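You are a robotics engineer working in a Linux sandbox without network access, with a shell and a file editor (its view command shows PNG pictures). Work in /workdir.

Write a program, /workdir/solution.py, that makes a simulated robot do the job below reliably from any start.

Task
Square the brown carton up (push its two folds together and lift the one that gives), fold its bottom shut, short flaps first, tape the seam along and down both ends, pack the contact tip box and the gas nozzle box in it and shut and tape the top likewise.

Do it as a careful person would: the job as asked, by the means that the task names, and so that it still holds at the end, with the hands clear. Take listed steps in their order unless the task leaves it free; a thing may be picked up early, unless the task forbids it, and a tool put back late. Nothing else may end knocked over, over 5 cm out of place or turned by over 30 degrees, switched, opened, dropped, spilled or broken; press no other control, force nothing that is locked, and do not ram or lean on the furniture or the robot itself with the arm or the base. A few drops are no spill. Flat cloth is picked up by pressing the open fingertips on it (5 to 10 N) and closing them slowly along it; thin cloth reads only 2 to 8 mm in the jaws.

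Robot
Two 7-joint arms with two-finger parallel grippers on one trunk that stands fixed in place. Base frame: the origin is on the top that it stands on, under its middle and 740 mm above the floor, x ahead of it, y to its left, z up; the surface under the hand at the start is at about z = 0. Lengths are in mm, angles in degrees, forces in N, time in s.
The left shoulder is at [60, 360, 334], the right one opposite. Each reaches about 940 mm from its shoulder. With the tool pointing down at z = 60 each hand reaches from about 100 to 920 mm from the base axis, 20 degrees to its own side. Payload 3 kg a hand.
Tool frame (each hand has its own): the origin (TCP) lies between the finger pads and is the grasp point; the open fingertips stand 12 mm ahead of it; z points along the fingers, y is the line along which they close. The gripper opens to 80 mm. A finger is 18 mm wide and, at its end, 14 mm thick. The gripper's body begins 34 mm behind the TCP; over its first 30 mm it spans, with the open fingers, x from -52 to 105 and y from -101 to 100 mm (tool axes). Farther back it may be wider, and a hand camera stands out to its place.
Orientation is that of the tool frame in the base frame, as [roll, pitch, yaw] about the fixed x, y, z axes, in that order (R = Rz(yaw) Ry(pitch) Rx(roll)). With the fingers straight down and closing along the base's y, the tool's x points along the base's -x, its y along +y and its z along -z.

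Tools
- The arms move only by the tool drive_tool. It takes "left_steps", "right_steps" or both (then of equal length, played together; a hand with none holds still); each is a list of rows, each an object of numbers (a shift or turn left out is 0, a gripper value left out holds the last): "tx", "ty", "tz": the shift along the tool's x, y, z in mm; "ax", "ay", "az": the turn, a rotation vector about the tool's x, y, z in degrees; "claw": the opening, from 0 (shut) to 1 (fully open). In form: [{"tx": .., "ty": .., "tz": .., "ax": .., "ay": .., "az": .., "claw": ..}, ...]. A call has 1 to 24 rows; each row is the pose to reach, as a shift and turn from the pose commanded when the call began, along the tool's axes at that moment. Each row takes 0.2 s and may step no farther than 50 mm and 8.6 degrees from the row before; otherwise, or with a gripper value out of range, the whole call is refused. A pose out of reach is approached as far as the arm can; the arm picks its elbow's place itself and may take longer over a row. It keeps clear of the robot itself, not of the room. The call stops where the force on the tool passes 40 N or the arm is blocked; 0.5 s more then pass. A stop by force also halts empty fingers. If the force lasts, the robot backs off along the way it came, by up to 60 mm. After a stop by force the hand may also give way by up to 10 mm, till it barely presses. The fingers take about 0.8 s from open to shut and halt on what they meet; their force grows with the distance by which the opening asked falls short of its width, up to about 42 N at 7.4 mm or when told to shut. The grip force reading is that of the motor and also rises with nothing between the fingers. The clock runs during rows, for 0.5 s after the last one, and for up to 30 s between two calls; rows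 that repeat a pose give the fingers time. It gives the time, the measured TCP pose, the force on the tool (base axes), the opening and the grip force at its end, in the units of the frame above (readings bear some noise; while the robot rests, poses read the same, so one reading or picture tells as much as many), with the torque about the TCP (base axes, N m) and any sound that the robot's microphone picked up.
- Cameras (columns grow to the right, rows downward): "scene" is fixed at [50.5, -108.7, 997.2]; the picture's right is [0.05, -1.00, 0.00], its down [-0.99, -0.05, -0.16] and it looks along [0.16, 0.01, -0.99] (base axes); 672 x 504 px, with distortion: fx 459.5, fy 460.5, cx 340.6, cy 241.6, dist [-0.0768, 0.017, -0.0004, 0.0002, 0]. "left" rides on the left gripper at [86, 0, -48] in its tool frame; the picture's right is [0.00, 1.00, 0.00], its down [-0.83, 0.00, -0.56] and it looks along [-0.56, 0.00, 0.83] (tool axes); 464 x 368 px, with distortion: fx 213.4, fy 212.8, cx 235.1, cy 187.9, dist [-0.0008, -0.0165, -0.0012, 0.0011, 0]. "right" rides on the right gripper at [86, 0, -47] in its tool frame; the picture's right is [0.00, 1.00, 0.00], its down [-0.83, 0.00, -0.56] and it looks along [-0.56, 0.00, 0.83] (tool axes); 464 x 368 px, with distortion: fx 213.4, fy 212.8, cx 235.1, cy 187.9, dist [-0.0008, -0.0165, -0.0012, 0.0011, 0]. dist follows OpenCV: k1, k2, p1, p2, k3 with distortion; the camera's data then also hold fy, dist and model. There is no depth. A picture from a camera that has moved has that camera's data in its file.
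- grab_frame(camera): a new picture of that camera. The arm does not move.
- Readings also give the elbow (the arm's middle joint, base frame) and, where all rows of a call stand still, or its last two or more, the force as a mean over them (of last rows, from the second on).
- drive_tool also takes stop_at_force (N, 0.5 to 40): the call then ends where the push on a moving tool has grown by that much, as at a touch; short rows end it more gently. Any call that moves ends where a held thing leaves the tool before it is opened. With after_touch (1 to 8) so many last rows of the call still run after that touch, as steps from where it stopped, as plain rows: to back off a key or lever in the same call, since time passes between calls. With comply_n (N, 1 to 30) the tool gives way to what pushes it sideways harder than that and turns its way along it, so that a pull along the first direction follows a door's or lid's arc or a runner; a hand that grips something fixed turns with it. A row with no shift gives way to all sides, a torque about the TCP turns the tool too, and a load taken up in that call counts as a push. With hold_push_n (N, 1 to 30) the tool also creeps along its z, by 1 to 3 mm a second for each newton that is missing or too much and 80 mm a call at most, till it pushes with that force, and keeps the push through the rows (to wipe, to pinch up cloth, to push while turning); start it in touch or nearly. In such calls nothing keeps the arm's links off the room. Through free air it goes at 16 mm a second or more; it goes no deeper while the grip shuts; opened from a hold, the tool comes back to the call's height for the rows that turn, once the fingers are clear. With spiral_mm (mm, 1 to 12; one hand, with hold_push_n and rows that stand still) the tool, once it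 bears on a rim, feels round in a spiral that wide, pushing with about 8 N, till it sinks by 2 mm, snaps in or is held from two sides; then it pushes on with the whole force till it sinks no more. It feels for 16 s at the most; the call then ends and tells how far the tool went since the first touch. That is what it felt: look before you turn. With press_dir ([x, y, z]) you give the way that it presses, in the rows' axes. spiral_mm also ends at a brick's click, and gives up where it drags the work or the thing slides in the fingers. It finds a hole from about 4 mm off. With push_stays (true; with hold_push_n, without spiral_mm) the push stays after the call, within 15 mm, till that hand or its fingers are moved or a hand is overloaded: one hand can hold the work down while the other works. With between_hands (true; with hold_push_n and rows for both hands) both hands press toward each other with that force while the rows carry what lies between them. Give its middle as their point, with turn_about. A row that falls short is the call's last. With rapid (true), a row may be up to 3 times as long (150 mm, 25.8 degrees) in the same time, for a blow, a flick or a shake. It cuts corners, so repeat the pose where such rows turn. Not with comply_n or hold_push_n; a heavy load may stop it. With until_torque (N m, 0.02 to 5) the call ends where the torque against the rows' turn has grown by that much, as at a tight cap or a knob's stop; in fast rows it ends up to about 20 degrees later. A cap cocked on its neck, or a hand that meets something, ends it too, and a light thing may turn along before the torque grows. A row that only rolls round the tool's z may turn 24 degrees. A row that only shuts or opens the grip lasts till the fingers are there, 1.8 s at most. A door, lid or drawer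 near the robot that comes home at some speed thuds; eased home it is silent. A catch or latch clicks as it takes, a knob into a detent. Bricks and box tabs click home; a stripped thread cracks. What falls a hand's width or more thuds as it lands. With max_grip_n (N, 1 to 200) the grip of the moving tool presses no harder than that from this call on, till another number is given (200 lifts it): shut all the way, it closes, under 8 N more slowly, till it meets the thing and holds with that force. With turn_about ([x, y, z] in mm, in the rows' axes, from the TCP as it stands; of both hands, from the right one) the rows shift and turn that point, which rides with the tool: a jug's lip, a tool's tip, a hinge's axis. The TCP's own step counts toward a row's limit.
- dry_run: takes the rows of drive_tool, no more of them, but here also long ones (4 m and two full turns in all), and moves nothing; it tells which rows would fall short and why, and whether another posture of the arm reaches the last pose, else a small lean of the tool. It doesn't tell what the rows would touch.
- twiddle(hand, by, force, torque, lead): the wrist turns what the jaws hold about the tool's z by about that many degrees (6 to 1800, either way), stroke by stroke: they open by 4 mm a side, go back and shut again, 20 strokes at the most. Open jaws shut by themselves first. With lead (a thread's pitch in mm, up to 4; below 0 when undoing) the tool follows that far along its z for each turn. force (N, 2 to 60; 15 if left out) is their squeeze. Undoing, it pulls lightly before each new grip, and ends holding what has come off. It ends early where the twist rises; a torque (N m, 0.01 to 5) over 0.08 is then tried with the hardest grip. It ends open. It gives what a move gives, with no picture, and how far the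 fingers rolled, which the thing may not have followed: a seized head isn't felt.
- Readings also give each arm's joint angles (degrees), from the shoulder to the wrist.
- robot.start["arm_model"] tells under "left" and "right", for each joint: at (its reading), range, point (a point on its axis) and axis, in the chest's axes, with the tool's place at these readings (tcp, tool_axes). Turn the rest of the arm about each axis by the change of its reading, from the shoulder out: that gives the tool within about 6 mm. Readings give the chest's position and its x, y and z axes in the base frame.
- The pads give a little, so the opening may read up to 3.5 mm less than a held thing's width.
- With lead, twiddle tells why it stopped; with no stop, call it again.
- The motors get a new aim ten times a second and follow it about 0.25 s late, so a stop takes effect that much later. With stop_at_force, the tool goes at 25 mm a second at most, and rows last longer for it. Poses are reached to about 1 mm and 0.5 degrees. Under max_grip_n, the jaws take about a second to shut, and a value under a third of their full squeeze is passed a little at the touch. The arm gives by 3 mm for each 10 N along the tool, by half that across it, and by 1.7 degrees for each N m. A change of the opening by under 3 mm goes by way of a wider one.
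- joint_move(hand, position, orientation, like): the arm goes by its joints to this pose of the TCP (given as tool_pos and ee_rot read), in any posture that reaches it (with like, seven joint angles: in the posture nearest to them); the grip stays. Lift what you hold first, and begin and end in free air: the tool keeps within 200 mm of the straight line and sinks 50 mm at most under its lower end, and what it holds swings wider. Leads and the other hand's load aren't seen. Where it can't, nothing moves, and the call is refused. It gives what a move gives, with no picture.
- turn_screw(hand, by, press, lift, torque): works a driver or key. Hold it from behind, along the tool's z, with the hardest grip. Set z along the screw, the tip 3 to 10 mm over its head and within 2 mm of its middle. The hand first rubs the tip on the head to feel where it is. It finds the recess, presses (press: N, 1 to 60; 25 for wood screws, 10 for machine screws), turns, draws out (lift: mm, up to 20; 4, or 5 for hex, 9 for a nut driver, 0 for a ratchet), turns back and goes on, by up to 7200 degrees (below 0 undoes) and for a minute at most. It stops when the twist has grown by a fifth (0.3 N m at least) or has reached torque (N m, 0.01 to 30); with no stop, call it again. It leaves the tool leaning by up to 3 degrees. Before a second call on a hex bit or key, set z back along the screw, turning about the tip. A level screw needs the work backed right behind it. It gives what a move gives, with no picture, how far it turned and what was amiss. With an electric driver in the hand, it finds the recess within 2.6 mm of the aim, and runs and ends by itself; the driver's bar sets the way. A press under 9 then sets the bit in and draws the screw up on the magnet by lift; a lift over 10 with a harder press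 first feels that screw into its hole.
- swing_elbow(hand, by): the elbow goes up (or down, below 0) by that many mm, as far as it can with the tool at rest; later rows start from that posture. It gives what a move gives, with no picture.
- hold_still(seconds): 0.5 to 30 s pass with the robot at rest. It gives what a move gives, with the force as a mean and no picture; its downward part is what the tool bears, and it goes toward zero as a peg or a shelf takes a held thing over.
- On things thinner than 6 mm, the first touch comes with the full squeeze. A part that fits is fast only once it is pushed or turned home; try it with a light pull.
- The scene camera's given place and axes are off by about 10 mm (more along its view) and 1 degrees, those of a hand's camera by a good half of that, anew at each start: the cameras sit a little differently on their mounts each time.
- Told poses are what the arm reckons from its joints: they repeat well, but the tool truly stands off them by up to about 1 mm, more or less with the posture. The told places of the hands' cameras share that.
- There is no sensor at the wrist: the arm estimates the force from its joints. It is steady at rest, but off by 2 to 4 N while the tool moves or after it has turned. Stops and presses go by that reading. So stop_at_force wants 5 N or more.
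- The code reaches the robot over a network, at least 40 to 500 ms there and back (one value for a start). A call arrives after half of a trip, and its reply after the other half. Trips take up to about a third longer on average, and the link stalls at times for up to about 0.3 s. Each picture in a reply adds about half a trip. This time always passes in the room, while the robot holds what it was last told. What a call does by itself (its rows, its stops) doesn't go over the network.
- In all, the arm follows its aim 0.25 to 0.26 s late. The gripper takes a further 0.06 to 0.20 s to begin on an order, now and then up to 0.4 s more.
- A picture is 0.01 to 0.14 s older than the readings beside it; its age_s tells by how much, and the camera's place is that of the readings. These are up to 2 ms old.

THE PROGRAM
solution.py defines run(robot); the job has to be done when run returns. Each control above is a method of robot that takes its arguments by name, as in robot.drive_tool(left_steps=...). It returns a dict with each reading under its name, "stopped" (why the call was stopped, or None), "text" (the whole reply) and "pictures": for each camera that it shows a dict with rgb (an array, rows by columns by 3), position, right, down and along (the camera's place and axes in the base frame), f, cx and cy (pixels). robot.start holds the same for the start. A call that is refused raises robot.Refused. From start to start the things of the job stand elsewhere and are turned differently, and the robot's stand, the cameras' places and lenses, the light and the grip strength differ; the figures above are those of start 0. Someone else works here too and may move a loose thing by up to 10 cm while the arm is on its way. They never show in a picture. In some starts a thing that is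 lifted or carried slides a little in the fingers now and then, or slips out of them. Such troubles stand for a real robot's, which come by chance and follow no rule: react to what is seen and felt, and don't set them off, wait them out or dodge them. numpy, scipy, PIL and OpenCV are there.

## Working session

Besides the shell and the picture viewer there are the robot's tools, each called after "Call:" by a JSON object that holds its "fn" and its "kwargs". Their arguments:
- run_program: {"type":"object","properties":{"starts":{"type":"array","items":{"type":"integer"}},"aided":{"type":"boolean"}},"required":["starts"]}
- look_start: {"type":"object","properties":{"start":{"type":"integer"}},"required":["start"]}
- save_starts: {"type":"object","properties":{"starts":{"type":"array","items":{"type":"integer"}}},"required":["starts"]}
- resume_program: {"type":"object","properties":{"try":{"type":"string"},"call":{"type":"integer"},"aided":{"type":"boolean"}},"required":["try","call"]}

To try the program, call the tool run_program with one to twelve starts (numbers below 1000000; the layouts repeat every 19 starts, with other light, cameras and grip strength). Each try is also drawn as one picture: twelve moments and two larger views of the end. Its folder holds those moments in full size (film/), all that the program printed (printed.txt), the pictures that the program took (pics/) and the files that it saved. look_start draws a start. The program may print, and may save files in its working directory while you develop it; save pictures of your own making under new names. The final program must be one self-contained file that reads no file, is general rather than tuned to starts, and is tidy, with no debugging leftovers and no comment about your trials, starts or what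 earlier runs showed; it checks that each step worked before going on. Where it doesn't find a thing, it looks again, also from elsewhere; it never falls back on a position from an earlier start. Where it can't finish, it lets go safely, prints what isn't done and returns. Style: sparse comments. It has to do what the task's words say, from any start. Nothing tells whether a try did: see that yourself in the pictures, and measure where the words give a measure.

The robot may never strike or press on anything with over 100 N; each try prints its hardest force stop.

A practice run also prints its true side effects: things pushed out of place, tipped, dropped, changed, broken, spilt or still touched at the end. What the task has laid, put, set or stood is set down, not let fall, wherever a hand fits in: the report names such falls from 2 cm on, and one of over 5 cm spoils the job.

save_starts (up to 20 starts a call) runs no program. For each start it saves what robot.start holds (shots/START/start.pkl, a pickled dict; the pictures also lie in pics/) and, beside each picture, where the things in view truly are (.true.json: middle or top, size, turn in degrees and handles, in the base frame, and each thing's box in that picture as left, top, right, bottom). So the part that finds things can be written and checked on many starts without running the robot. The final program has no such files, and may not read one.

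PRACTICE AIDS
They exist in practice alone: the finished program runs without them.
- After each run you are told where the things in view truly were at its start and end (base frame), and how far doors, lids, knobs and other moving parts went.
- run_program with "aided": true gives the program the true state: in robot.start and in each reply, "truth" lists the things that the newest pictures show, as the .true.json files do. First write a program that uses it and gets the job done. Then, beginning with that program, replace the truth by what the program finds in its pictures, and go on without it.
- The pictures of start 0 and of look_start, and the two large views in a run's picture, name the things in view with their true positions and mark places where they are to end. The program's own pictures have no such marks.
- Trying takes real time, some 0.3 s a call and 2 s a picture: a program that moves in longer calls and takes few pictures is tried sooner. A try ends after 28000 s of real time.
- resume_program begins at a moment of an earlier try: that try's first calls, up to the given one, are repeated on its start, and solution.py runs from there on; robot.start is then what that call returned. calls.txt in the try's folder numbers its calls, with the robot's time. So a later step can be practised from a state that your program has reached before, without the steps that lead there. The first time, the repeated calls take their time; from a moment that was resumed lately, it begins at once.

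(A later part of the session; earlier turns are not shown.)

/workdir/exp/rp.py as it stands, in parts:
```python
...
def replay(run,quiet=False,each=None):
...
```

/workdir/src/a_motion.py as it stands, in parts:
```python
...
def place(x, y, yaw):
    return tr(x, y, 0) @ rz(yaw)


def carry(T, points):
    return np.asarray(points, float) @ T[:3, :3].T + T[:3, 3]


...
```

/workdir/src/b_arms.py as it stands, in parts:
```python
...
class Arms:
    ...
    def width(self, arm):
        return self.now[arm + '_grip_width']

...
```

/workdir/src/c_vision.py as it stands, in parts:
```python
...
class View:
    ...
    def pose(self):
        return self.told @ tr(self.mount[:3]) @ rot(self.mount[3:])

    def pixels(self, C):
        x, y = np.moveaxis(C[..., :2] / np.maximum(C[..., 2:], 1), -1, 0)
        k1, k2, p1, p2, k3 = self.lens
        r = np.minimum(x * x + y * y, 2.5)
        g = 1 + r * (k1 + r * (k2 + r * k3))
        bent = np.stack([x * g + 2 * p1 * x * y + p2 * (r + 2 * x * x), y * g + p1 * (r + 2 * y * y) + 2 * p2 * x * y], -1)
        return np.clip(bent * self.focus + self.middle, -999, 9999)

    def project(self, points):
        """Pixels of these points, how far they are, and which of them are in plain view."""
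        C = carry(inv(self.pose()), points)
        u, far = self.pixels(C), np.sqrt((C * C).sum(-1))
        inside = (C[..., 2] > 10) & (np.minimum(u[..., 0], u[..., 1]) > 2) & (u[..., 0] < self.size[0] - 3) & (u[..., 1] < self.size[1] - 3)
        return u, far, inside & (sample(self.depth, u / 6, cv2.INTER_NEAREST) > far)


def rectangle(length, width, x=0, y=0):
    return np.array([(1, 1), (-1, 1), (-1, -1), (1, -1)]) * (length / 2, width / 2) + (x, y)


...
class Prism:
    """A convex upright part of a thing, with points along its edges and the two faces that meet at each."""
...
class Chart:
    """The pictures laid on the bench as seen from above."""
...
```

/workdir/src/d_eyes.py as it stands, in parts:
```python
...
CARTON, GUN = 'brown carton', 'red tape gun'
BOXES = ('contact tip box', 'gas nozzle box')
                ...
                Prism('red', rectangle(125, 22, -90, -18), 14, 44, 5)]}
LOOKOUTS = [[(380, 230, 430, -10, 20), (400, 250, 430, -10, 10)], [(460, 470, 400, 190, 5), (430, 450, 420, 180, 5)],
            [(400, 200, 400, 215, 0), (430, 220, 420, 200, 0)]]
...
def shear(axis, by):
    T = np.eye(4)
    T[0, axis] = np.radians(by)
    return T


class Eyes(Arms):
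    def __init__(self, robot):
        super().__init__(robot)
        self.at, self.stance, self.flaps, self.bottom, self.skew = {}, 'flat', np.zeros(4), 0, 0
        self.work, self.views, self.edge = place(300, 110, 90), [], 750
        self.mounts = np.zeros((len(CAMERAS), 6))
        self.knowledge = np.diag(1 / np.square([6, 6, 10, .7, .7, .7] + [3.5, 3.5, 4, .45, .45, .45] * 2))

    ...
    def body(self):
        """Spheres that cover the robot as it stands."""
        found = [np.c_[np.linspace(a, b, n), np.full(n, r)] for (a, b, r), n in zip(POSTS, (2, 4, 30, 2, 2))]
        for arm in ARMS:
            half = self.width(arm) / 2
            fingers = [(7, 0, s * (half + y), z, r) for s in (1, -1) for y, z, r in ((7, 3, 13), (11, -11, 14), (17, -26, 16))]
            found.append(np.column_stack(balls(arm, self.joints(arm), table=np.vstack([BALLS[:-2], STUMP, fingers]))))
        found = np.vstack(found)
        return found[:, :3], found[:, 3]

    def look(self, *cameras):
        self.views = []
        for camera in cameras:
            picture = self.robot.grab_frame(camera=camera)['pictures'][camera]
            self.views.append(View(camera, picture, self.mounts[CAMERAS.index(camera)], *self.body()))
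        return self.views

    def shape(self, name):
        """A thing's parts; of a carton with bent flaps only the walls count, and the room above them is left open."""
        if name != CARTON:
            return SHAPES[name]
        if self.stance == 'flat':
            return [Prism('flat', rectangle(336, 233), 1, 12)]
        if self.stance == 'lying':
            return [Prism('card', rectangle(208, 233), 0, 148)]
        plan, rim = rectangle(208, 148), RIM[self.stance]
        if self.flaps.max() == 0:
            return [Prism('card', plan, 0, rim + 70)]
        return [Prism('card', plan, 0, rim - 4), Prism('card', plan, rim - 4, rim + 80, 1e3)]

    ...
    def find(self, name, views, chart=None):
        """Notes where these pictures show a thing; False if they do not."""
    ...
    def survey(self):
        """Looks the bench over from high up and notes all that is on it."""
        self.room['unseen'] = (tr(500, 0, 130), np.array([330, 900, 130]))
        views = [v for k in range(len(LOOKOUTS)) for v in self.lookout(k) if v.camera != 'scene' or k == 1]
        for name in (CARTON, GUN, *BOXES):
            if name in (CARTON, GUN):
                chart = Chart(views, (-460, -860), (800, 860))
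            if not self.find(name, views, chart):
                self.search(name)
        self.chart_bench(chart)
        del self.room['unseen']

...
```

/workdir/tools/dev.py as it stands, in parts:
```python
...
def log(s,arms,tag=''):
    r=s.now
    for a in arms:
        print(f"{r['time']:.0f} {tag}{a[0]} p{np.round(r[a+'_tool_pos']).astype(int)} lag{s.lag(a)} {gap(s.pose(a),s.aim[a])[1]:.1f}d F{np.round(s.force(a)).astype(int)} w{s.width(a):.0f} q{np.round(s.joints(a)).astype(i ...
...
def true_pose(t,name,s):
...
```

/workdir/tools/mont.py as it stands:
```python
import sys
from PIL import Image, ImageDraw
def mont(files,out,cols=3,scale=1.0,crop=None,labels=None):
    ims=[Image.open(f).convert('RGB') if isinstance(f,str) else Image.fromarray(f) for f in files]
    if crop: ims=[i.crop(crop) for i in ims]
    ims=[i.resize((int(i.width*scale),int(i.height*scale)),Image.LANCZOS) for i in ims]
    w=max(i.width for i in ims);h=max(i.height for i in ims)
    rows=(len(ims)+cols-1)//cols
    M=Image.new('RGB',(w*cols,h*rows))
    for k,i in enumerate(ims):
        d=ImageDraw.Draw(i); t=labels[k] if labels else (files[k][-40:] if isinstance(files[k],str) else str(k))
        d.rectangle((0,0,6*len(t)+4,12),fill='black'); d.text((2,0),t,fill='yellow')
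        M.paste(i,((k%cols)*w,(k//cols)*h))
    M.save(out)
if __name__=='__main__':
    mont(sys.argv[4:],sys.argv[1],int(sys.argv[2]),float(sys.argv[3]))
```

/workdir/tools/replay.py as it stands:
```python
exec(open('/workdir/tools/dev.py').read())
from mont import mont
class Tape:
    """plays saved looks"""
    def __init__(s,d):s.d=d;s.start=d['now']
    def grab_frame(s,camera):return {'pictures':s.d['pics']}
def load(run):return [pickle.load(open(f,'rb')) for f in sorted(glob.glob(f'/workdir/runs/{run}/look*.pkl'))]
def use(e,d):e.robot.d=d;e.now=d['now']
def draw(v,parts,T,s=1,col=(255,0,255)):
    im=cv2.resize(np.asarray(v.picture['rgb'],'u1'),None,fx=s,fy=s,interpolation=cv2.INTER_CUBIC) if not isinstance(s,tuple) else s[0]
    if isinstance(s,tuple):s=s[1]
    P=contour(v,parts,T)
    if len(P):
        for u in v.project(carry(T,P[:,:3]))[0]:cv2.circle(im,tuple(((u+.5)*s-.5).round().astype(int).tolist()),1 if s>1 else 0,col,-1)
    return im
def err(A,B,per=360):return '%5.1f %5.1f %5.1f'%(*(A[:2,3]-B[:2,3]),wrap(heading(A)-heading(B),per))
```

```bash
cd /workdir; cat > exp/gun2.py <<'E'
exec(open('/workdir/tools/replay.py').read())
ims=[]
for run,idx in (('043_start13',(19,20)),('043_start2',(0,19,39,40))):
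    D=load(run);e=Eyes(Tape(D[0]))
    for i in idx:
        d=D[i];use(e,d);t=d['truth'][GUN];cam=[c for c in d['pics'] if c!='scene'][0];v=e.look(cam)[0]
        if d['what']==GUN:T=place(*t['centre'][:2],t['yaw'])
        else:T=e.pose(cam)@inv(d['hold'][cam])
        print(t,carry(inv(T),[t['centre'],t['handles'][0]]))
        ims.append(draw(v,SHAPES[GUN],T,2))
mont(ims,'v/a.png',3,0.7)
E
python3 exp/gun2.py
```

```text
{'name': 'red tape gun', 'centre': [322.0, 507.0, 29.0], 'size': [307.0, 125.0, 58.0], 'yaw': 170.0, 'tilt': 0, 'foot_top_z': [0.0, 58.0], 'handles': [[417.0, 508.0, 29.0]]} [[  0.    0.   29. ]
 [-93.4 -17.5  29. ]]
{'name': 'red tape gun', 'centre': [289.0, 353.0, 268.0], 'size': [307.0, 125.0, 58.0], 'yaw': -88.0, 'tilt': 90, 'foot_top_z': [110.0, 426.0], 'handles': [[289.0, 344.0, 363.0]]} [[  0.1  -0.7  29.1]
 [-93.8 -17.8  28.7]]
{'name': 'red tape gun', 'centre': [134.0, -580.0, 29.0], 'size': [307.0, 125.0, 58.0], 'yaw': -11.0, 'tilt': 0, 'foot_top_z': [0.0, 58.0], 'handles': [[39.0, -579.0, 29.0]]} [[ -0.    0.   29. ]
 [-93.4 -17.1  29. ]]
{'name': 'red tape gun', 'centre': [520.0, 241.0, 29.0], 'size': [307.0, 125.0, 58.0], 'yaw': 90.0, 'tilt': 0, 'foot_top_z': [0.0, 58.0], 'handles': [[537.0, 148.0, 29.0]]} [[  0.   0.  29.]
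 [-93. -17.  29.]]
{'name': 'red tape gun', 'centre': [521.0, 241.0, 29.0], 'size': [307.0, 125.0, 58.0], 'yaw': 90.0, 'tilt': 0, 'foot_top_z': [0.0, 58.0], 'handles': [[538.0, 147.0, 29.0]]} [[  0.   0.  29.]
 [-94. -17.  29.]]
{'name': 'red tape gun', 'centre': [276.0, 341.0, 200.0], 'size': [307.0, 125.0, 58.0], 'yaw': -98.0, 'tilt': 91, 'foot_top_z': [41.0, 358.0], 'handles': [[277.0, 331.0, 294.0]]} [[ -0.3  -0.4  29.6]
 [-93.2 -18.   30. ]]
```

View /workdir/v/a.png

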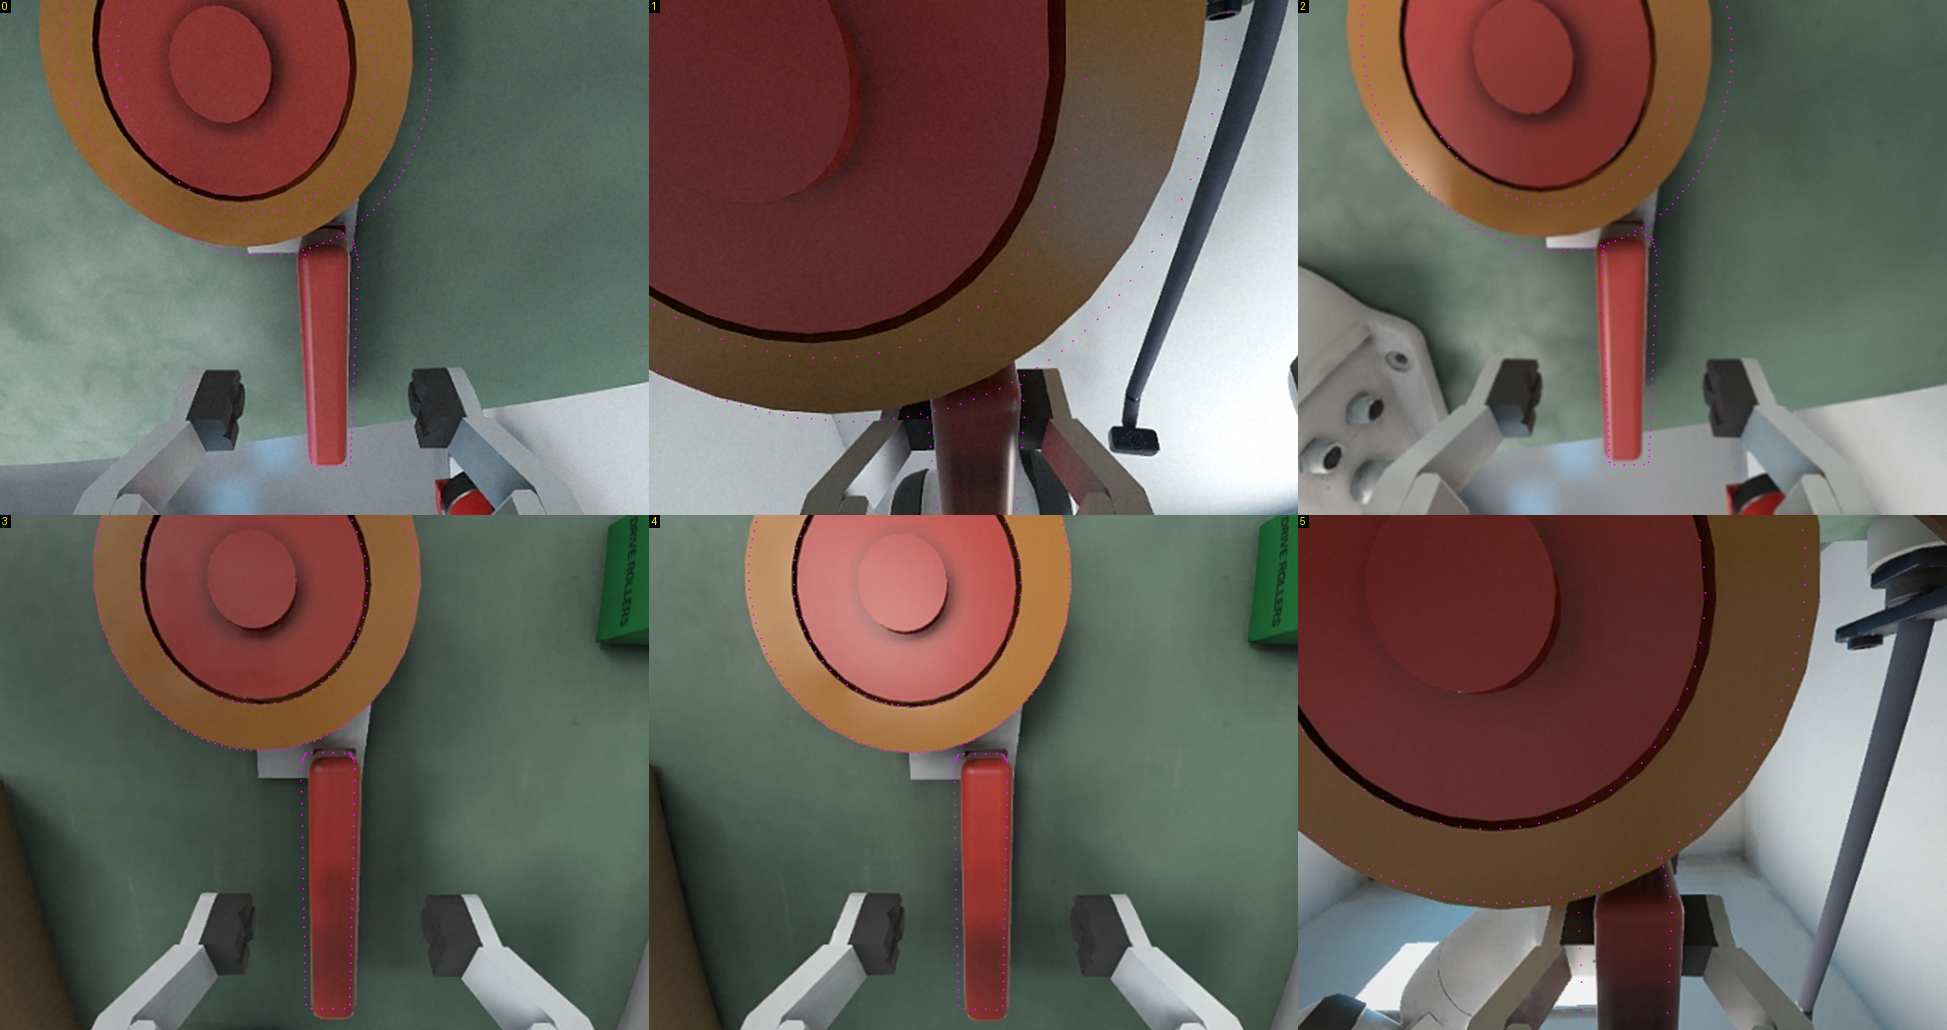

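```bash
cd /workdir; cat > exp/fin1.py <<'E'
exec(open('/workdir/tools/replay.py').read())
ims=[]
for n in (19,20,21,22):
    D=load(f'044_start{n}');e=Eyes(Tape(D[0]))
    d=D[1+n%3];use(e,d)
    for cam in ARMS:
        v=e.look(cam)[0];s=4
        im=cv2.resize(np.asarray(v.picture['rgb'],'u1'),None,fx=s,fy=s,interpolation=cv2.INTER_CUBIC)
        w=e.width(cam)/2
        for sg in(1,-1):
            P=Prism('x',rectangle(18,14,0,sg*(w+7)),-8,12,2)
            for u in v.project(carry(e.pose(cam),P.points))[0]:cv2.circle(im,tuple(((u+.5)*s-.5).round().astype(int).tolist()),1,(255,0,255),-1)
        ims.append(np.hstack([im[240*s:368*s,70*s:180*s],im[240*s:368*s,290*s:400*s]]))
        print(n,cam,(inv(e.pose(cam))@v.told)[:3,3],v.focus,v.middle)
mont(ims,'v/a.png',2,1)
E
python3 exp/fin1.py
```

```text
19 left [ 85.3   0.2 -47.8] [213.4 212.8] [235.1 187.9]
19 right [ 86.1  -0.8 -47.7] [213.4 212.8] [235.1 187.9]
20 left [ 84.9  -0.7 -48.1] [213.4 212.8] [235.1 187.9]
20 right [ 86.4  -0.6 -47.6] [213.4 212.8] [235.1 187.9]
21 left [ 86.5  -0.8 -47.7] [213.4 212.8] [235.1 187.9]
21 right [ 85.3   0.2 -47.7] [213.4 212.8] [235.1 187.9]
22 left [ 86.1  -0.7 -48. ] [213.4 212.8] [235.1 187.9]
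22 right [ 85.9   0.8 -47.6] [213.4 212.8] [235.1 187.9]
```

View /workdir/v/a.png

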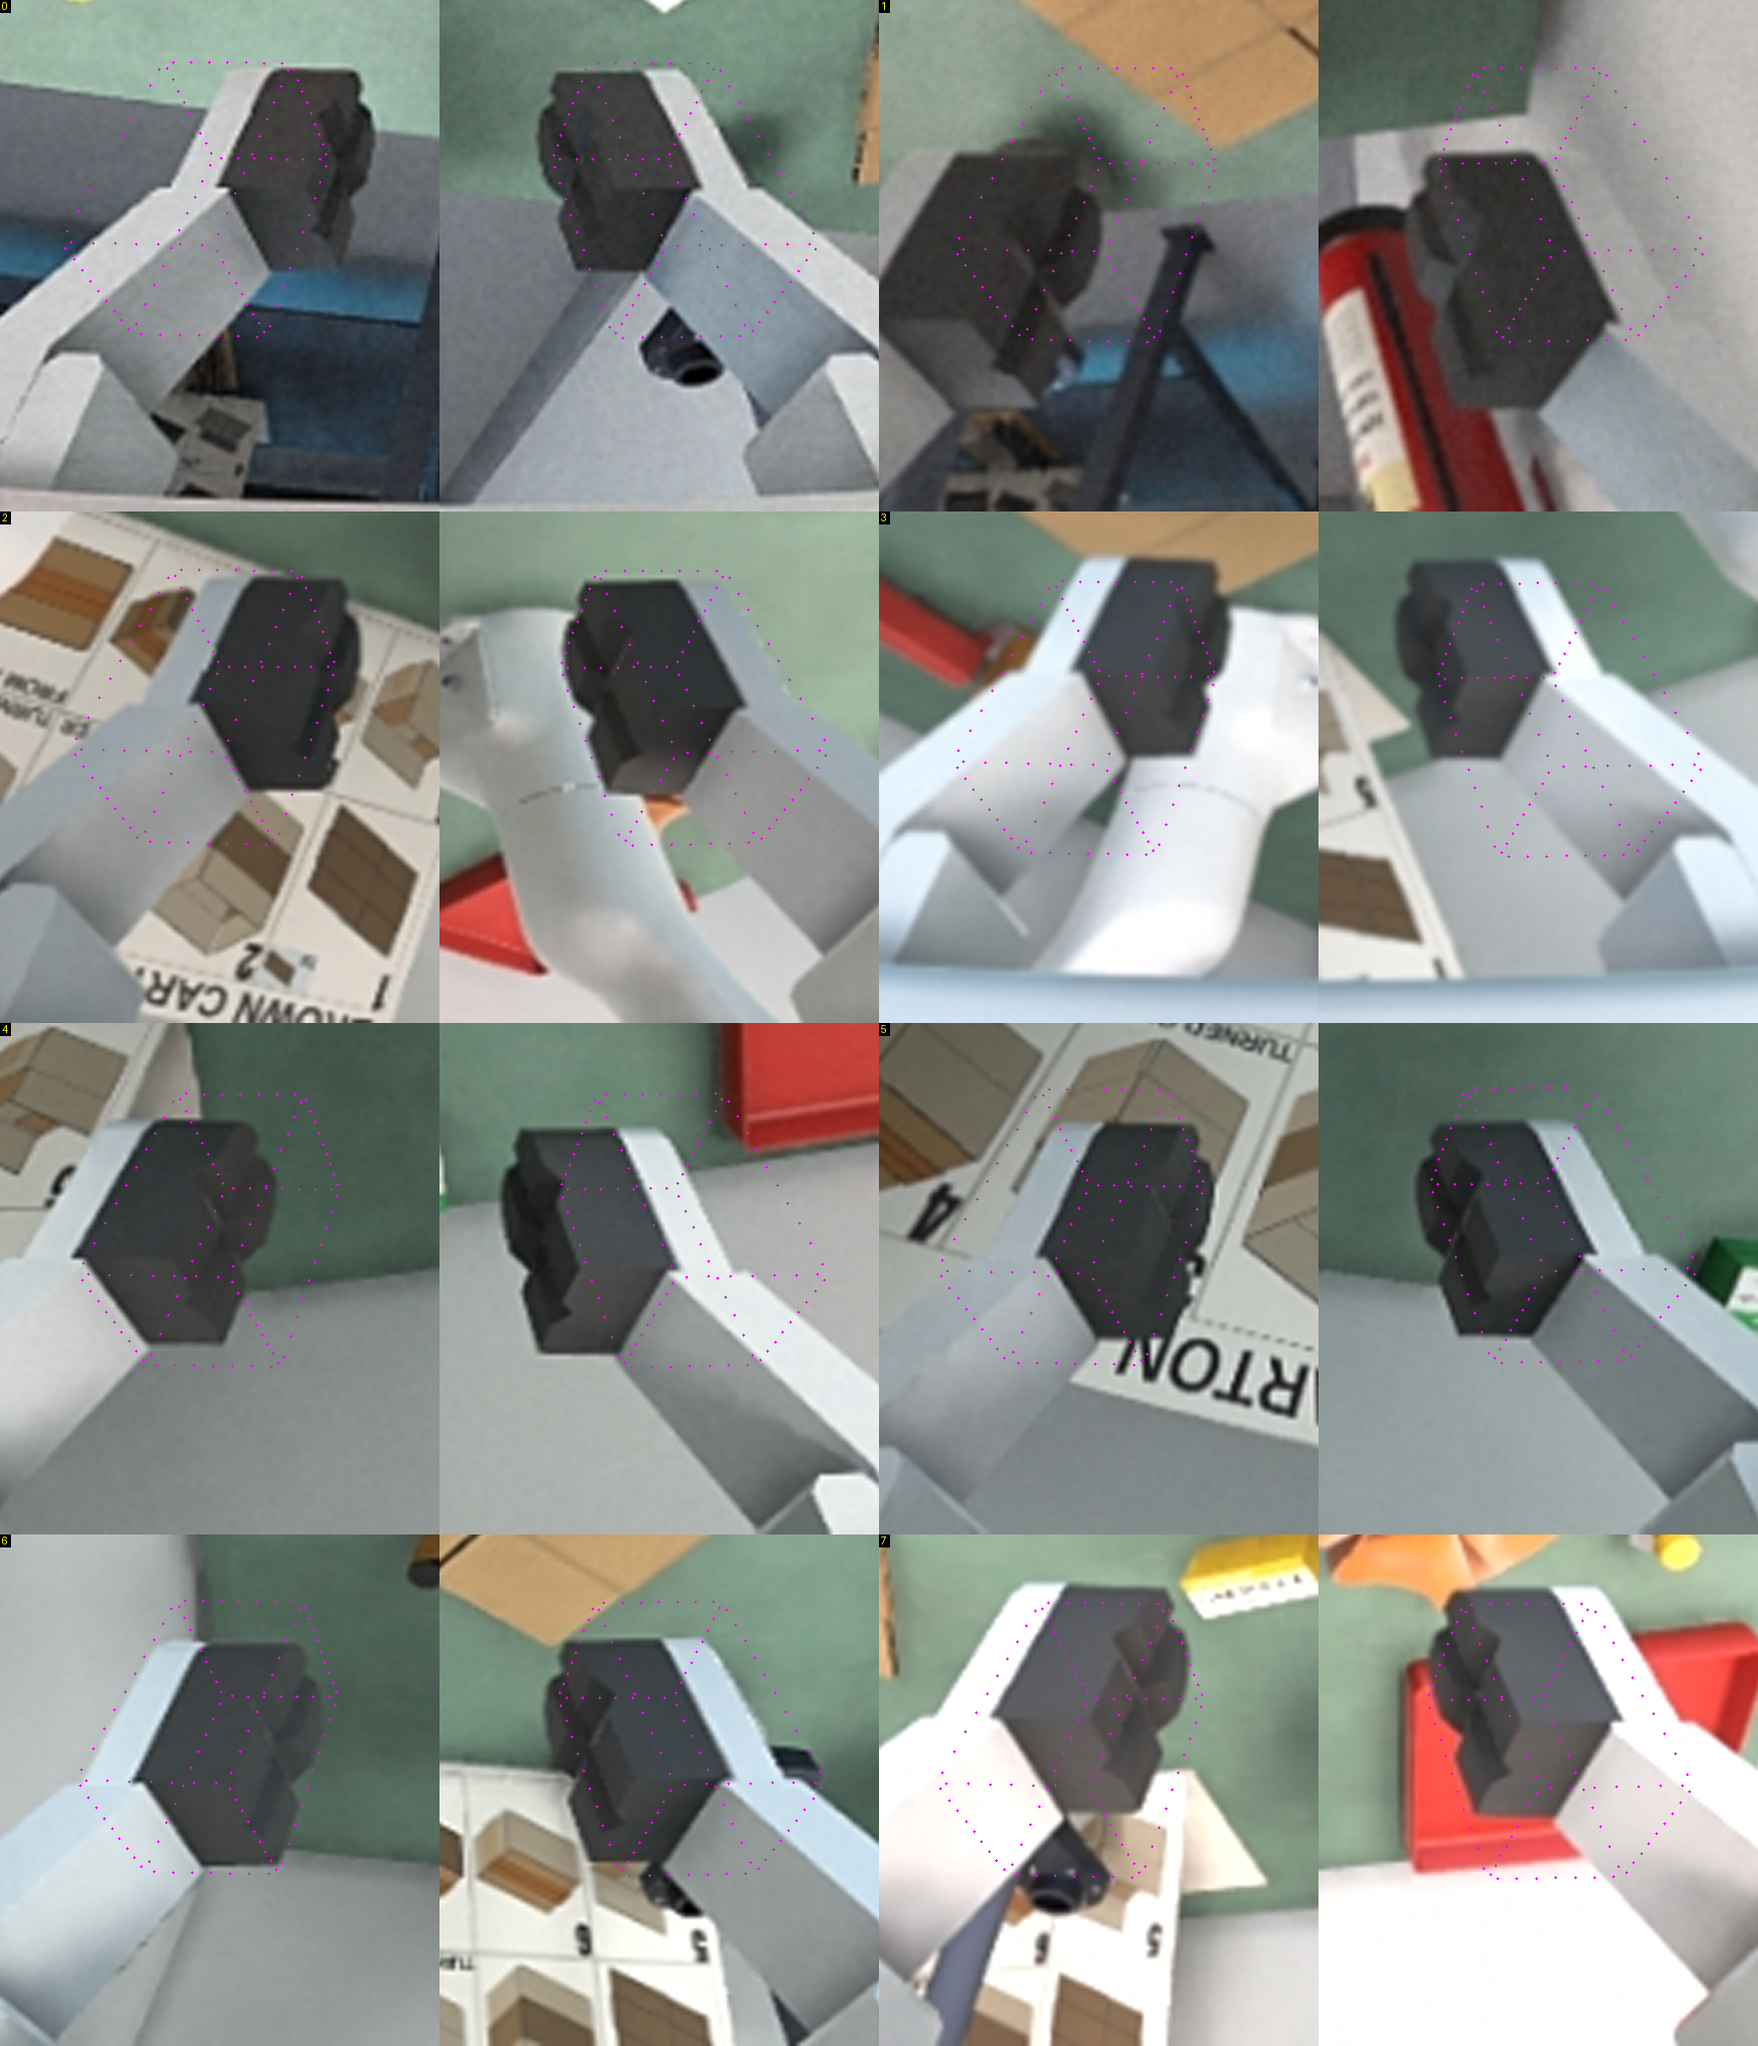

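```bash
cd /workdir; cat > exp/fin2.py <<'E'
exec(open('/workdir/tools/replay.py').read())
ims=[];R=[]
PAD=np.array([(0,41.5,2),(0,-41.5,2)])
for n in (19,20,21,22,23,25,26,27,29,30,34,35):
    D=load(f'044_start{n}');e=Eyes(Tape(D[0]));V=[]
    for d in D[1:]:use(e,d);V+=e.look(*ARMS)
    for cam in ARMS:
        mine=[v for v in V if v.camera==cam];v=mine[-1]
        light=np.log(np.max([(w.rgb[...,1]+8)/np.median(w.rgb[...,1]+8) for w in mine],0))
        soft=cv2.GaussianBlur(light,(0,0),7);U=v.project(carry(e.pose(cam),PAD))[0];row=[];tiles=[]
        for u,w in U.round().astype(int):
            win=np.s_[w-52:w+52,u-52:u+52];s=soft[win];i,j=np.add(np.unravel_index(s[20:-20,20:-20].argmin(),(64,64)),20)
            lo=s[i,j];mask=cv2.morphologyEx(np.uint8(light[win]<lo+.38),cv2.MORPH_OPEN,np.ones((7,7),np.uint8))
            k,lab,st,c=cv2.connectedComponentsWithStats(mask);l=lab[i,j];row+=[*(c[l]+(u-52,w-52)),st[l,4],lo]
            t=np.dstack([np.clip(light[win]*100+170,0,255)]*3).astype('u1');t[...,0][lab==l]+=40;tiles.append(t)
        R.append(np.r_[row[:2]-U[0],row[4:6]-U[1],row[2],row[6],row[3],row[7]]);ims.append(np.hstack(tiles))
R=np.array(R);print(R);print(R.mean(0),R.std(0))
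mont(ims,'v/a.png',6,1.5)
E
python3 exp/fin2.py
```

```text
[[  -0.8   -7.3    9.2   -7.1 1430.  1378.    -0.7   -0.7]
 [  -0.3   19.8  -34.9   14.9 2328.  1804.    -0.7   -0.6]
 [   5.9   -5.3    2.4   -7.1 1622.  1486.    -0.8   -0.8]
 [  -8.5  -14.9    1.   -15.2 1419.  1363.    -0.7   -0.7]
 [  -8.4    6.2  -20.8    3.7 1744.  1963.    -0.6   -0.7]
 [  -1.7    0.5   -5.    -2.1 1669.  1411.    -0.7   -0.7]
 [   3.8    3.1   -9.5    2.  1762.  1702.    -0.8   -0.8]
 [   8.4   -9.9  -10.5   -9.8 1928.  1910.    -0.8   -0.8]
 [  -9.9  -11.9  -10.8  -15.2 1417.  1457.    -0.8   -0.8]
 [  11.4   -0.9    7.6    1.3 1750.  1591.    -0.7   -0.7]
 [  19.2   19.6  -26.7   17.4 2497.  2438.    -0.8   -0.7]
 [   3.3  -12.1  -18.2  -15.4 1924.  1710.    -0.7   -0.6]
 [  16.4    2.1  -21.7   -2.4 2273.  2143.    -0.9   -0.8]
 [  22.     5.8    8.2    5.5 1949.  1714.    -0.7   -0.7]
 [ -17.   -21.9   -7.4  -22.3 1323.  1417.    -0.7   -0.7]
 [  -2.9   -6.7   -0.8   -9.8 1614.  1368.    -0.6   -0.6]
 [  12.6    5.6    1.3    4.6 1776.  1586.    -0.9   -0.7]
 [  20.9    6.4   -6.2    8.4 2185.  2011.    -0.7   -0.7]
 [   6.2    7.6  -13.9    5.5 1897.  1859.    -0.9   -0.8]
 [  -2.8  -10.9   -8.3   -7.5 1680.  1648.    -0.7   -0.7]
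 [   7.9   -0.2  -22.5   -4.1 2108.  2036.    -0.9   -0.8]
 [   5.2   -2.   -26.8   -3.2 2301.  2298.    -0.7   -0.8]
 [  17.8    3.1  -10.4    1.5 2134.  2169.    -0.7   -0.7]
 [   6.1   -9.8    2.7  -12.2 1657.  1353.    -0.7   -0.7]]
[   4.8   -1.4   -9.2   -2.9 1849.5 1742.3   -0.8   -0.7] [ 10.1  10.   11.8   9.6 315.  314.8   0.1   0.1]
```

View /workdir/v/a.png

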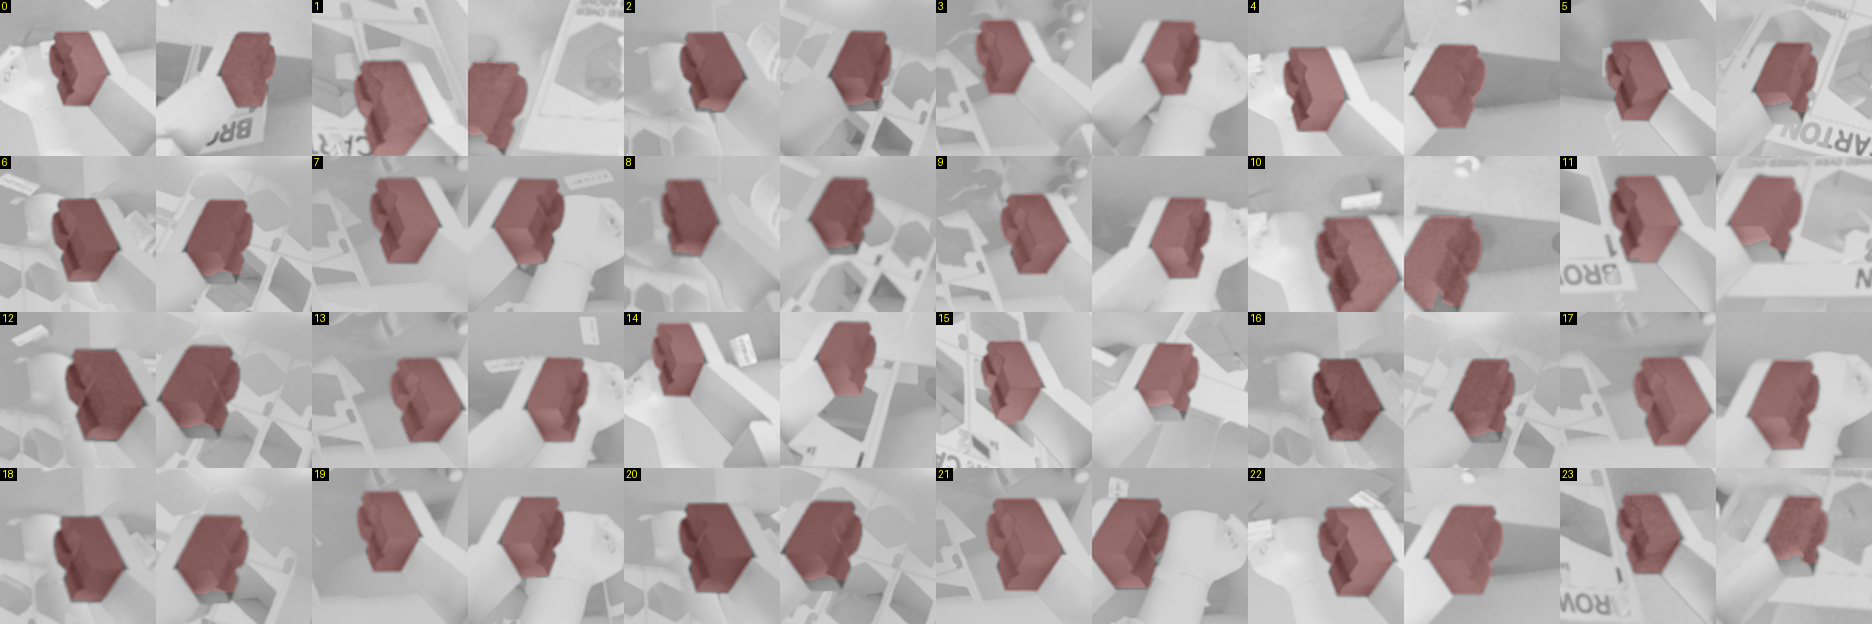

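```bash
cd /workdir; python3 - <<'E'
import re
p='src/d_eyes.py';s=open(p).read()
s=s.replace("[3.5, 3.5, 4, .45, .45, .45] * 2","[3.5, 3.5, 7, .45, .45, .45] * 2")
s=s.replace('''    def shape(self, name):''','''    def sight_pads(self, arm, views):
        """Corrects a hand camera's mount by where its pictures show the tips and sides of the open finger pads."""
        views, k = [v for v in views if v.camera == arm], CAMERAS.index(arm)
        light = np.log(np.max([(v.rgb[..., 1] + 8) / np.median(v.rgb[..., 1] + 8) for v in views], 0))
        soft, view, seen = cv2.GaussianBlur(light, (0, 0), 7), views[-1], []
        marks = carry(self.pose(arm), [np.array(PAD) * (1, s, 1) for s in (1, -1)])
        for (u, v), s in zip(view.project(marks)[0].mean(1).astype(int), (1, -1)):
            v, u = np.add(np.unravel_index(soft[v - 30:v + 50, u - 45:u + 45].argmin(), (80, 90)), (v - 30, u - 45))
            blobs = cv2.connectedComponents(cv2.morphologyEx(np.uint8(light < soft[v, u] + .38), cv2.MORPH_OPEN, np.ones((4, 4), np.uint8)))[1]
            rows, columns = np.nonzero(blobs == blobs[v, u])
            if not 900 < len(rows) < 3400:
                return
            seen += [np.percentile(rows, 2), *np.percentile(columns, (50 + 49 * s, 50 - 49 * s))]
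        change = np.zeros(6)
        for _ in range(3):
            told = []
            for d in np.vstack([np.zeros(6), np.eye(6) / 10]):
                u = view.pixels(carry(inv(view.told @ tr((self.mounts[k] + change + d)[:3]) @ rot((self.mounts[k] + change + d)[3:])), marks))
                told.append(u[:, (0, 1, 2), (1, 0, 0)].ravel())
            J = np.zeros((6, self.mounts.size))
            J[:, 6 * k:6 * k + 6] = (np.array(told[1:]) - told[0]).T * 10
            knowledge = self.knowledge + J.T @ J / 2
            step = np.linalg.solve(knowledge, J.T @ (seen - told[0] + J[:, 6 * k:6 * k + 6] @ change) / 2)
            change = step[6 * k:6 * k + 6]
        self.debug = seen - told[0]
        if np.abs(seen - told[0]).max() < 5:
            self.mounts += step.reshape(-1, 6)
            self.knowledge = knowledge

    def shape(self, name):''')
s=s.replace("LOOKOUTS = ","PAD = [(9, 44, 10), (9, 47, -7), (0, 38, 5)]\nLOOKOUTS = ",1)
open(p,'w').write(s)
E
cat > exp/fin3.py <<'E'
exec(open('/workdir/tools/replay.py').read())
R=[]
for n in (19,20,21,22,23,25,26,27,29,30,34,35):
    D=load(f'044_start{n}');e=Eyes(Tape(D[0]));V=[]
    for k,d in enumerate(D[1:]):use(e,d);V+=[v for v in e.look(*CAMERAS) if v.camera!='scene' or k==1]
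    e.find(CARTON,V,Chart(V,(-460,-860),(800,860)));m=e.mounts.copy();K=e.knowledge.copy()
    for cam in ARMS:
        e.knowledge=np.eye(18)*1e6;e.debug=np.full(6,np.nan);e.sight_pads(cam,V);r=e.debug;e.mounts[:]=m
        k=CAMERAS.index(cam);R.append(np.r_[r,m[k],np.sqrt(np.diag(inv(K)))[6*k:6*k+3]])
R=np.array(R);print(R);print(np.nanmean(R,0),np.nanstd(R,0))
E
python3 exp/fin3.py
```

```text
[[ 10.4   0.8   0.9  10.8   2.6   2.8  -2.2   1.2 -12.2   0.3   0.3  -0.1   2.1   2.1   0.8]
 [  6.7  -2.   -3.3   7.4  -6.   -2.1   4.9  -3.5   7.5  -0.3   0.6  -0.2   2.1   2.3   1.2]
 [  6.6  -0.1   0.4   6.2  -1.   -0.2  -2.3  -0.   -6.6  -0.1  -0.   -0.2   2.1   2.3   1.3]
 [ -0.4  -3.4  -2.5   1.    0.6  -0.6  -0.5   0.  -11.2   0.1   0.4  -0.4   2.1   2.2   0.9]
 [  7.5  -8.9  -6.1   6.2  -2.6  11.    2.8  -1.1  -0.3   0.2   0.4  -0.3   2.1   2.3   1. ]
 [  7.8   6.2   4.5   8.9   2.    2.4   1.4  -1.9  -7.4  -0.    0.6  -0.3   2.2   2.3   1.4]
 [ 10.7   3.5   2.1   9.5   0.3   1.2   0.4  -0.6  -2.7  -0.3   0.6   0.1   2.1   2.4   1.2]
 [  3.4   2.6   0.7   4.   -2.9  -0.5   0.    3.3  -1.   -0.1  -0.    0.    2.1   2.1   0.8]
 [  3.2  -5.8  -3.6   2.4  -1.   -1.4   2.    0.5  -5.5  -0.7   0.3  -0.4   2.2   2.4   1.2]
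 [ 15.7  10.1   7.2  16.8  10.6   8.6  -0.9   2.4  -5.8  -0.2   0.3   0.3   2.    2.1   0.9]
 [ 10.2  -3.7  -2.7  10.5   2.8   4.3   1.1   0.3  11.5   0.3  -0.   -0.2   2.6   2.6   1. ]
 [ -0.3  -4.3  -2.8   0.1  -3.8  -2.2   1.1   3.1   1.6  -0.3   0.2   0.1   2.2   2.2   1.1]
 [ -5.4   5.2   2.9  -5.6  -2.9  -0.1   0.5  -2.9   6.2  -0.8  -0.   -0.8   2.2   1.9   1. ]
 [  4.6  14.4  11.6   4.9  22.6  17.5   0.4  -1.4   0.4   0.4  -0.3  -0.2   2.1   2.2   0.8]
 [ -4.7   1.7   0.8  -3.6   1.4   2.    5.1   0.9 -12.8   0.2   0.3  -0.4   2.2   2.3   1.1]
 [  3.3   6.5   4.4   4.5   3.9   4.    2.4  -2.1  -9.3  -0.5   0.1   0.    2.4   2.3   1.3]
 [ 13.8   5.    3.5  13.3   1.1   2.   -1.9  -0.9  -4.1  -0.2  -0.1   0.2   2.1   2.2   1.2]
 [  5.6  13.8   9.    7.7   8.2   7.6   0.4  -0.8   2.3  -0.    0.1  -0.1   2.3   2.3   0.9]
 [  3.9   1.3   1.7   3.2   5.6   4.7   0.8  -2.9   2.1  -0.    0.7  -0.3   2.1   2.3   1.2]
 [  2.   -2.9  -2.5   3.7   0.4   0.    1.6   1.1  -4.4   0.    0.1   0.6   2.4   2.1   0.8]
 [  6.8  -2.6  -3.4   5.2  -5.1  -2.7   1.    2.5   4.3  -0.3   0.   -0.1   2.2   2.1   1.2]
 [  1.8 -12.2 -10.9   2.2  -7.4  -4.9   0.4   2.9   6.9  -0.2   0.1  -0.    2.6   2.5   1. ]
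 [  4.2   9.4   5.8   2.5   1.9   6.9   0.2  -0.2   2.2  -0.   -0.   -0.1   2.2   2.2   0.9]
 [ -0.2   5.3   4.2   0.4   5.7   5.2   0.   -0.6  -6.1   0.    0.1   0.3   2.3   2.2   1.3]]
[ 4.9  1.7  0.9  5.1  1.5  2.7  0.8 -0.  -1.9 -0.1  0.2 -0.1  2.2  2.3  1.1] [5.1 6.5 5.  5.  6.1 4.9 1.8 1.9 6.4 0.3 0.3 0.3 0.1 0.1 0.2]
```

```bash
cd /workdir; python3 - <<'E'
p='src/d_eyes.py';s=open(p).read()
a=s.index("        change = np.zeros(6)\n");b=s.index("    def shape(self, name):")
s=s[:a]+'''        def miss(change):
            mount = self.mounts[k] + change[6 * k:6 * k + 6]
            return view.pixels(carry(inv(view.told @ tr(mount[:3]) @ rot(mount[3:])), marks))[:, (0, 1, 2), (1, 0, 0)].ravel() - seen
        root = np.linalg.cholesky(self.knowledge).T
        found = least_squares(lambda c: np.r_[2 * np.arcsinh(miss(c) / 2.5), root @ c], np.zeros(len(root)), max_nfev=30)
        self.debug = miss(found.x)
        self.mounts += found.x.reshape(-1, 6)
        self.knowledge = found.jac.T @ found.jac

'''+s[b:]
s=s.replace("PAD = [(9, 44, 10), (9, 47, -7), (0, 38, 5)]","PAD = [(9, 44, 7.6), (9, 47, -7), (0, 37.7, 5)]")
s=s.replace('''        for name in (CARTON, GUN, *BOXES):
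            if name in''','''        for arm in ARMS:
            self.sight_pads(arm, views)
        for name in (CARTON, GUN, *BOXES):
            if name in''')
open(p,'w').write(s)
E
cat > exp/fin3.py <<'E'
exec(open('/workdir/tools/replay.py').read())
R=[]
for n in (19,20,21,22,23,25,26,27,29,30,34,35):
    D=load(f'044_start{n}');e=Eyes(Tape(D[0]));V=[];t={}
    for d in D:t.update(d['truth'])
    for k,d in enumerate(D[1:]):use(e,d);V+=[v for v in e.look(*CAMERAS) if v.camera!='scene' or k==1]
    r=[]
    for cam in ARMS:e.sight_pads(cam,V);r+=list(e.debug)
    C=Chart(V,(-460,-860),(800,860));o=[]
    for name in (CARTON,GUN,*BOXES):
        ok=e.find(name,V,C);p=true_pose(t,name,e);o.append(err(p@inv(p)@inv(p)@e.at[name],np.eye(4),180) if ok and p is not None else '-')
    print(n,np.abs(r).max().round(1),*o,sep=' |');R.append(np.r_[e.mounts[1],e.mounts[2]])
print(np.mean(R,0),np.std(R,0),np.sqrt(np.diag(inv(e.knowledge))))
E
python3 exp/fin3.py
```

```text
19 |1.1 |  0.4   0.9   0.2 |  3.9   1.1   1.1 | -0.8  -1.3  -0.4 |  0.3   1.5   0.2
20 |0.8 |  0.8   1.7   0.5 |- |  0.1  -0.2   0.1 | -1.3  -0.1  -0.2
21 |12.6 |  0.2   1.3  -0.3 |  5.7   2.9   0.5 |  0.6   0.2  -0.6 | -1.2   0.1   0.1
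22 |0.4 |  1.1  -1.0   0.8 |  2.9   2.0   0.0 | -1.4  -0.3   0.2 |  1.3   0.7   0.3
23 |0.8 |  0.5   0.8   0.5 |- |  1.3  -1.4  -0.2 | -0.4   0.6  -0.7
25 |1.4 |  0.2   1.6  -0.1 |  4.8   1.3   0.5 | -0.7   1.6   0.3 | -0.2   0.0   0.5
26 |0.9 |  0.2   2.1   0.4 |  5.4   0.6   0.2 |  2.0  -0.0   0.1 | -1.0  -1.6  -0.5
27 |0.4 | -0.1   0.2  -0.6 |  2.1   0.2   0.6 | -0.4  -0.4   0.3 | -0.4   0.1  -0.0
29 |0.7 |  2.1   1.7   0.5 |  4.8   1.1   0.2 | -0.5  -0.1   0.3 |  0.2  -0.2   0.1
30 |1.1 |  0.2   1.6   0.6 |  5.2   1.7   0.1 |  0.5   0.2   0.2 |  0.0  -0.0   0.0
34 |0.8 |  0.7   2.4   0.2 |  6.3   1.9   0.5 | -0.8  -1.3   0.6 |  1.8   1.0   0.6
35 |2.7 |  1.0  -1.5  -0.6 |  1.6  -0.8   0.1 |  1.0  -1.8  -0.5 |  1.3   0.7   0.0
[ 0.3 -0.6 -1.4 -0.1  0.2 -0.2 -0.3  0.2 -2.2 -0.1  0.3  0. ] [2.8 2.9 7.  0.3 0.3 0.3 3.7 3.1 5.9 0.3 0.3 0.3] [5.3 5.3 7.  0.3 0.3 0.3 0.3 0.5 0.4 0.1 0.1 0.1 0.4 0.5 0.5 0.1 0.1 0.1]
```

```bash
cd /workdir; cat >> tools/replay.py <<'E'
def calibrated(run,truth=True):
    """Eyes with mounts from the pads and from the true places"""
    D=load(run);e=Eyes(Tape(D[0]))
    for cam in ARMS:
        V=[]
        for d in D:
            if cam in d['pics'] and d['now'][cam+'_grip_width']>78.5 and len(d['pics'])==3 and len(V)<5:use(e,d);V+=e.look(cam)
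        e.sight_pads(cam,V)
    for d in D:
        if d['what']==CARTON and len(d['pics'])==3 and (d['stance']=='flat' or truth and d['stance'] in RIM):
            use(e,d);e.stance,e.flaps=d['stance'],d['flaps'].copy();f=e.flaps.copy();p=true_pose(d['truth'],CARTON,e);e.flaps=f
            if p is None:continue
            x,share,count,change,K=fit(e.look(*CAMERAS),e.shape(CARTON),lambda x:p@place(*x[:3])@shear(1,x[3]),(.7,.7,.5,2) if truth else (40,40,20,.01),e.knowledge)
            if share>.6:e.mounts+=change.reshape(-1,6);e.knowledge=K
    return D,e
E
cat > exp/gun3.py <<'E'
exec(open('/workdir/tools/replay.py').read())
S=[]
for run,idx in (('043_start13',(19,20,21,22,23,41,42)),('043_start2',(0,1,19,20,21,22,39,40,41,42,46)),('039_start13',(26,27,28)),('042_start2',(0,21,22,23)),('043_start1',(19,21,22))):
    D,e=calibrated(run);print(run,e.mounts.ravel())
    for i in idx:
        d=D[i];use(e,d);t=d['truth'][GUN];cam=[c for c in d['pics'] if c!='scene'][0];v=e.look(cam)[0];v.mount=v.mount.copy()
        if d['what']==GUN:T=place(*t['centre'][:2],t['yaw'])
        else:
            T=e.pose(cam)@inv(d['hold'][cam]);c,h=carry(inv(T),[t['centre'],t['handles'][0]])
            if np.abs(c-(0,0,29)).max()>2 or abs(h[2]-29)>1.5:continue
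            T=T@tr((c+h-(-93.5,-17.5,58))/2)
        S.append((v,T,d['what']))
pickle.dump(S,open('/tmp/gunviews.pkl','wb'))
mont([draw(v,SHAPES[GUN],T,2) for v,T,_ in S[::3]][:9],'v/a.png',3,0.7);print(len(S))
E
python3 exp/gun3.py
```

```text
043_start13 [ 0.2 -9.1 -0.5 -1.1 -0.5  0.4  0.7 -2.5 -1.4 -0.3  0.6  1.   4.4  1.9 -6.   1.   0.3 -0.3]
043_start2 [  4.3   0.6 -19.   -1.   -1.4   0.5  -3.1  -4.1  -0.4   0.1  -0.6  -0.1   0.9  -0.   -5.   -0.    0.3  -0. ]
039_start13 [ -1.  -12.2   1.4  -1.3  -0.4   0.4   0.1  -1.3  -2.2  -0.1   0.8   0.9   4.2   2.7  -5.6   1.1   0.4  -0.3]
042_start2 [  7.7  -4.8 -10.7  -1.5  -1.7   0.5  -3.2  -4.1  -0.3   0.1  -0.5  -0.1   0.    0.8  -3.9   0.1   0.4  -0.4]
043_start1 [ -0.3  -8.1 -13.   -0.8  -0.2   0.    0.6  -2.7   7.1  -0.5  -0.3  -0.3  -4.9   4.4   5.4  -0.4  -0.   -0.1]
27
```

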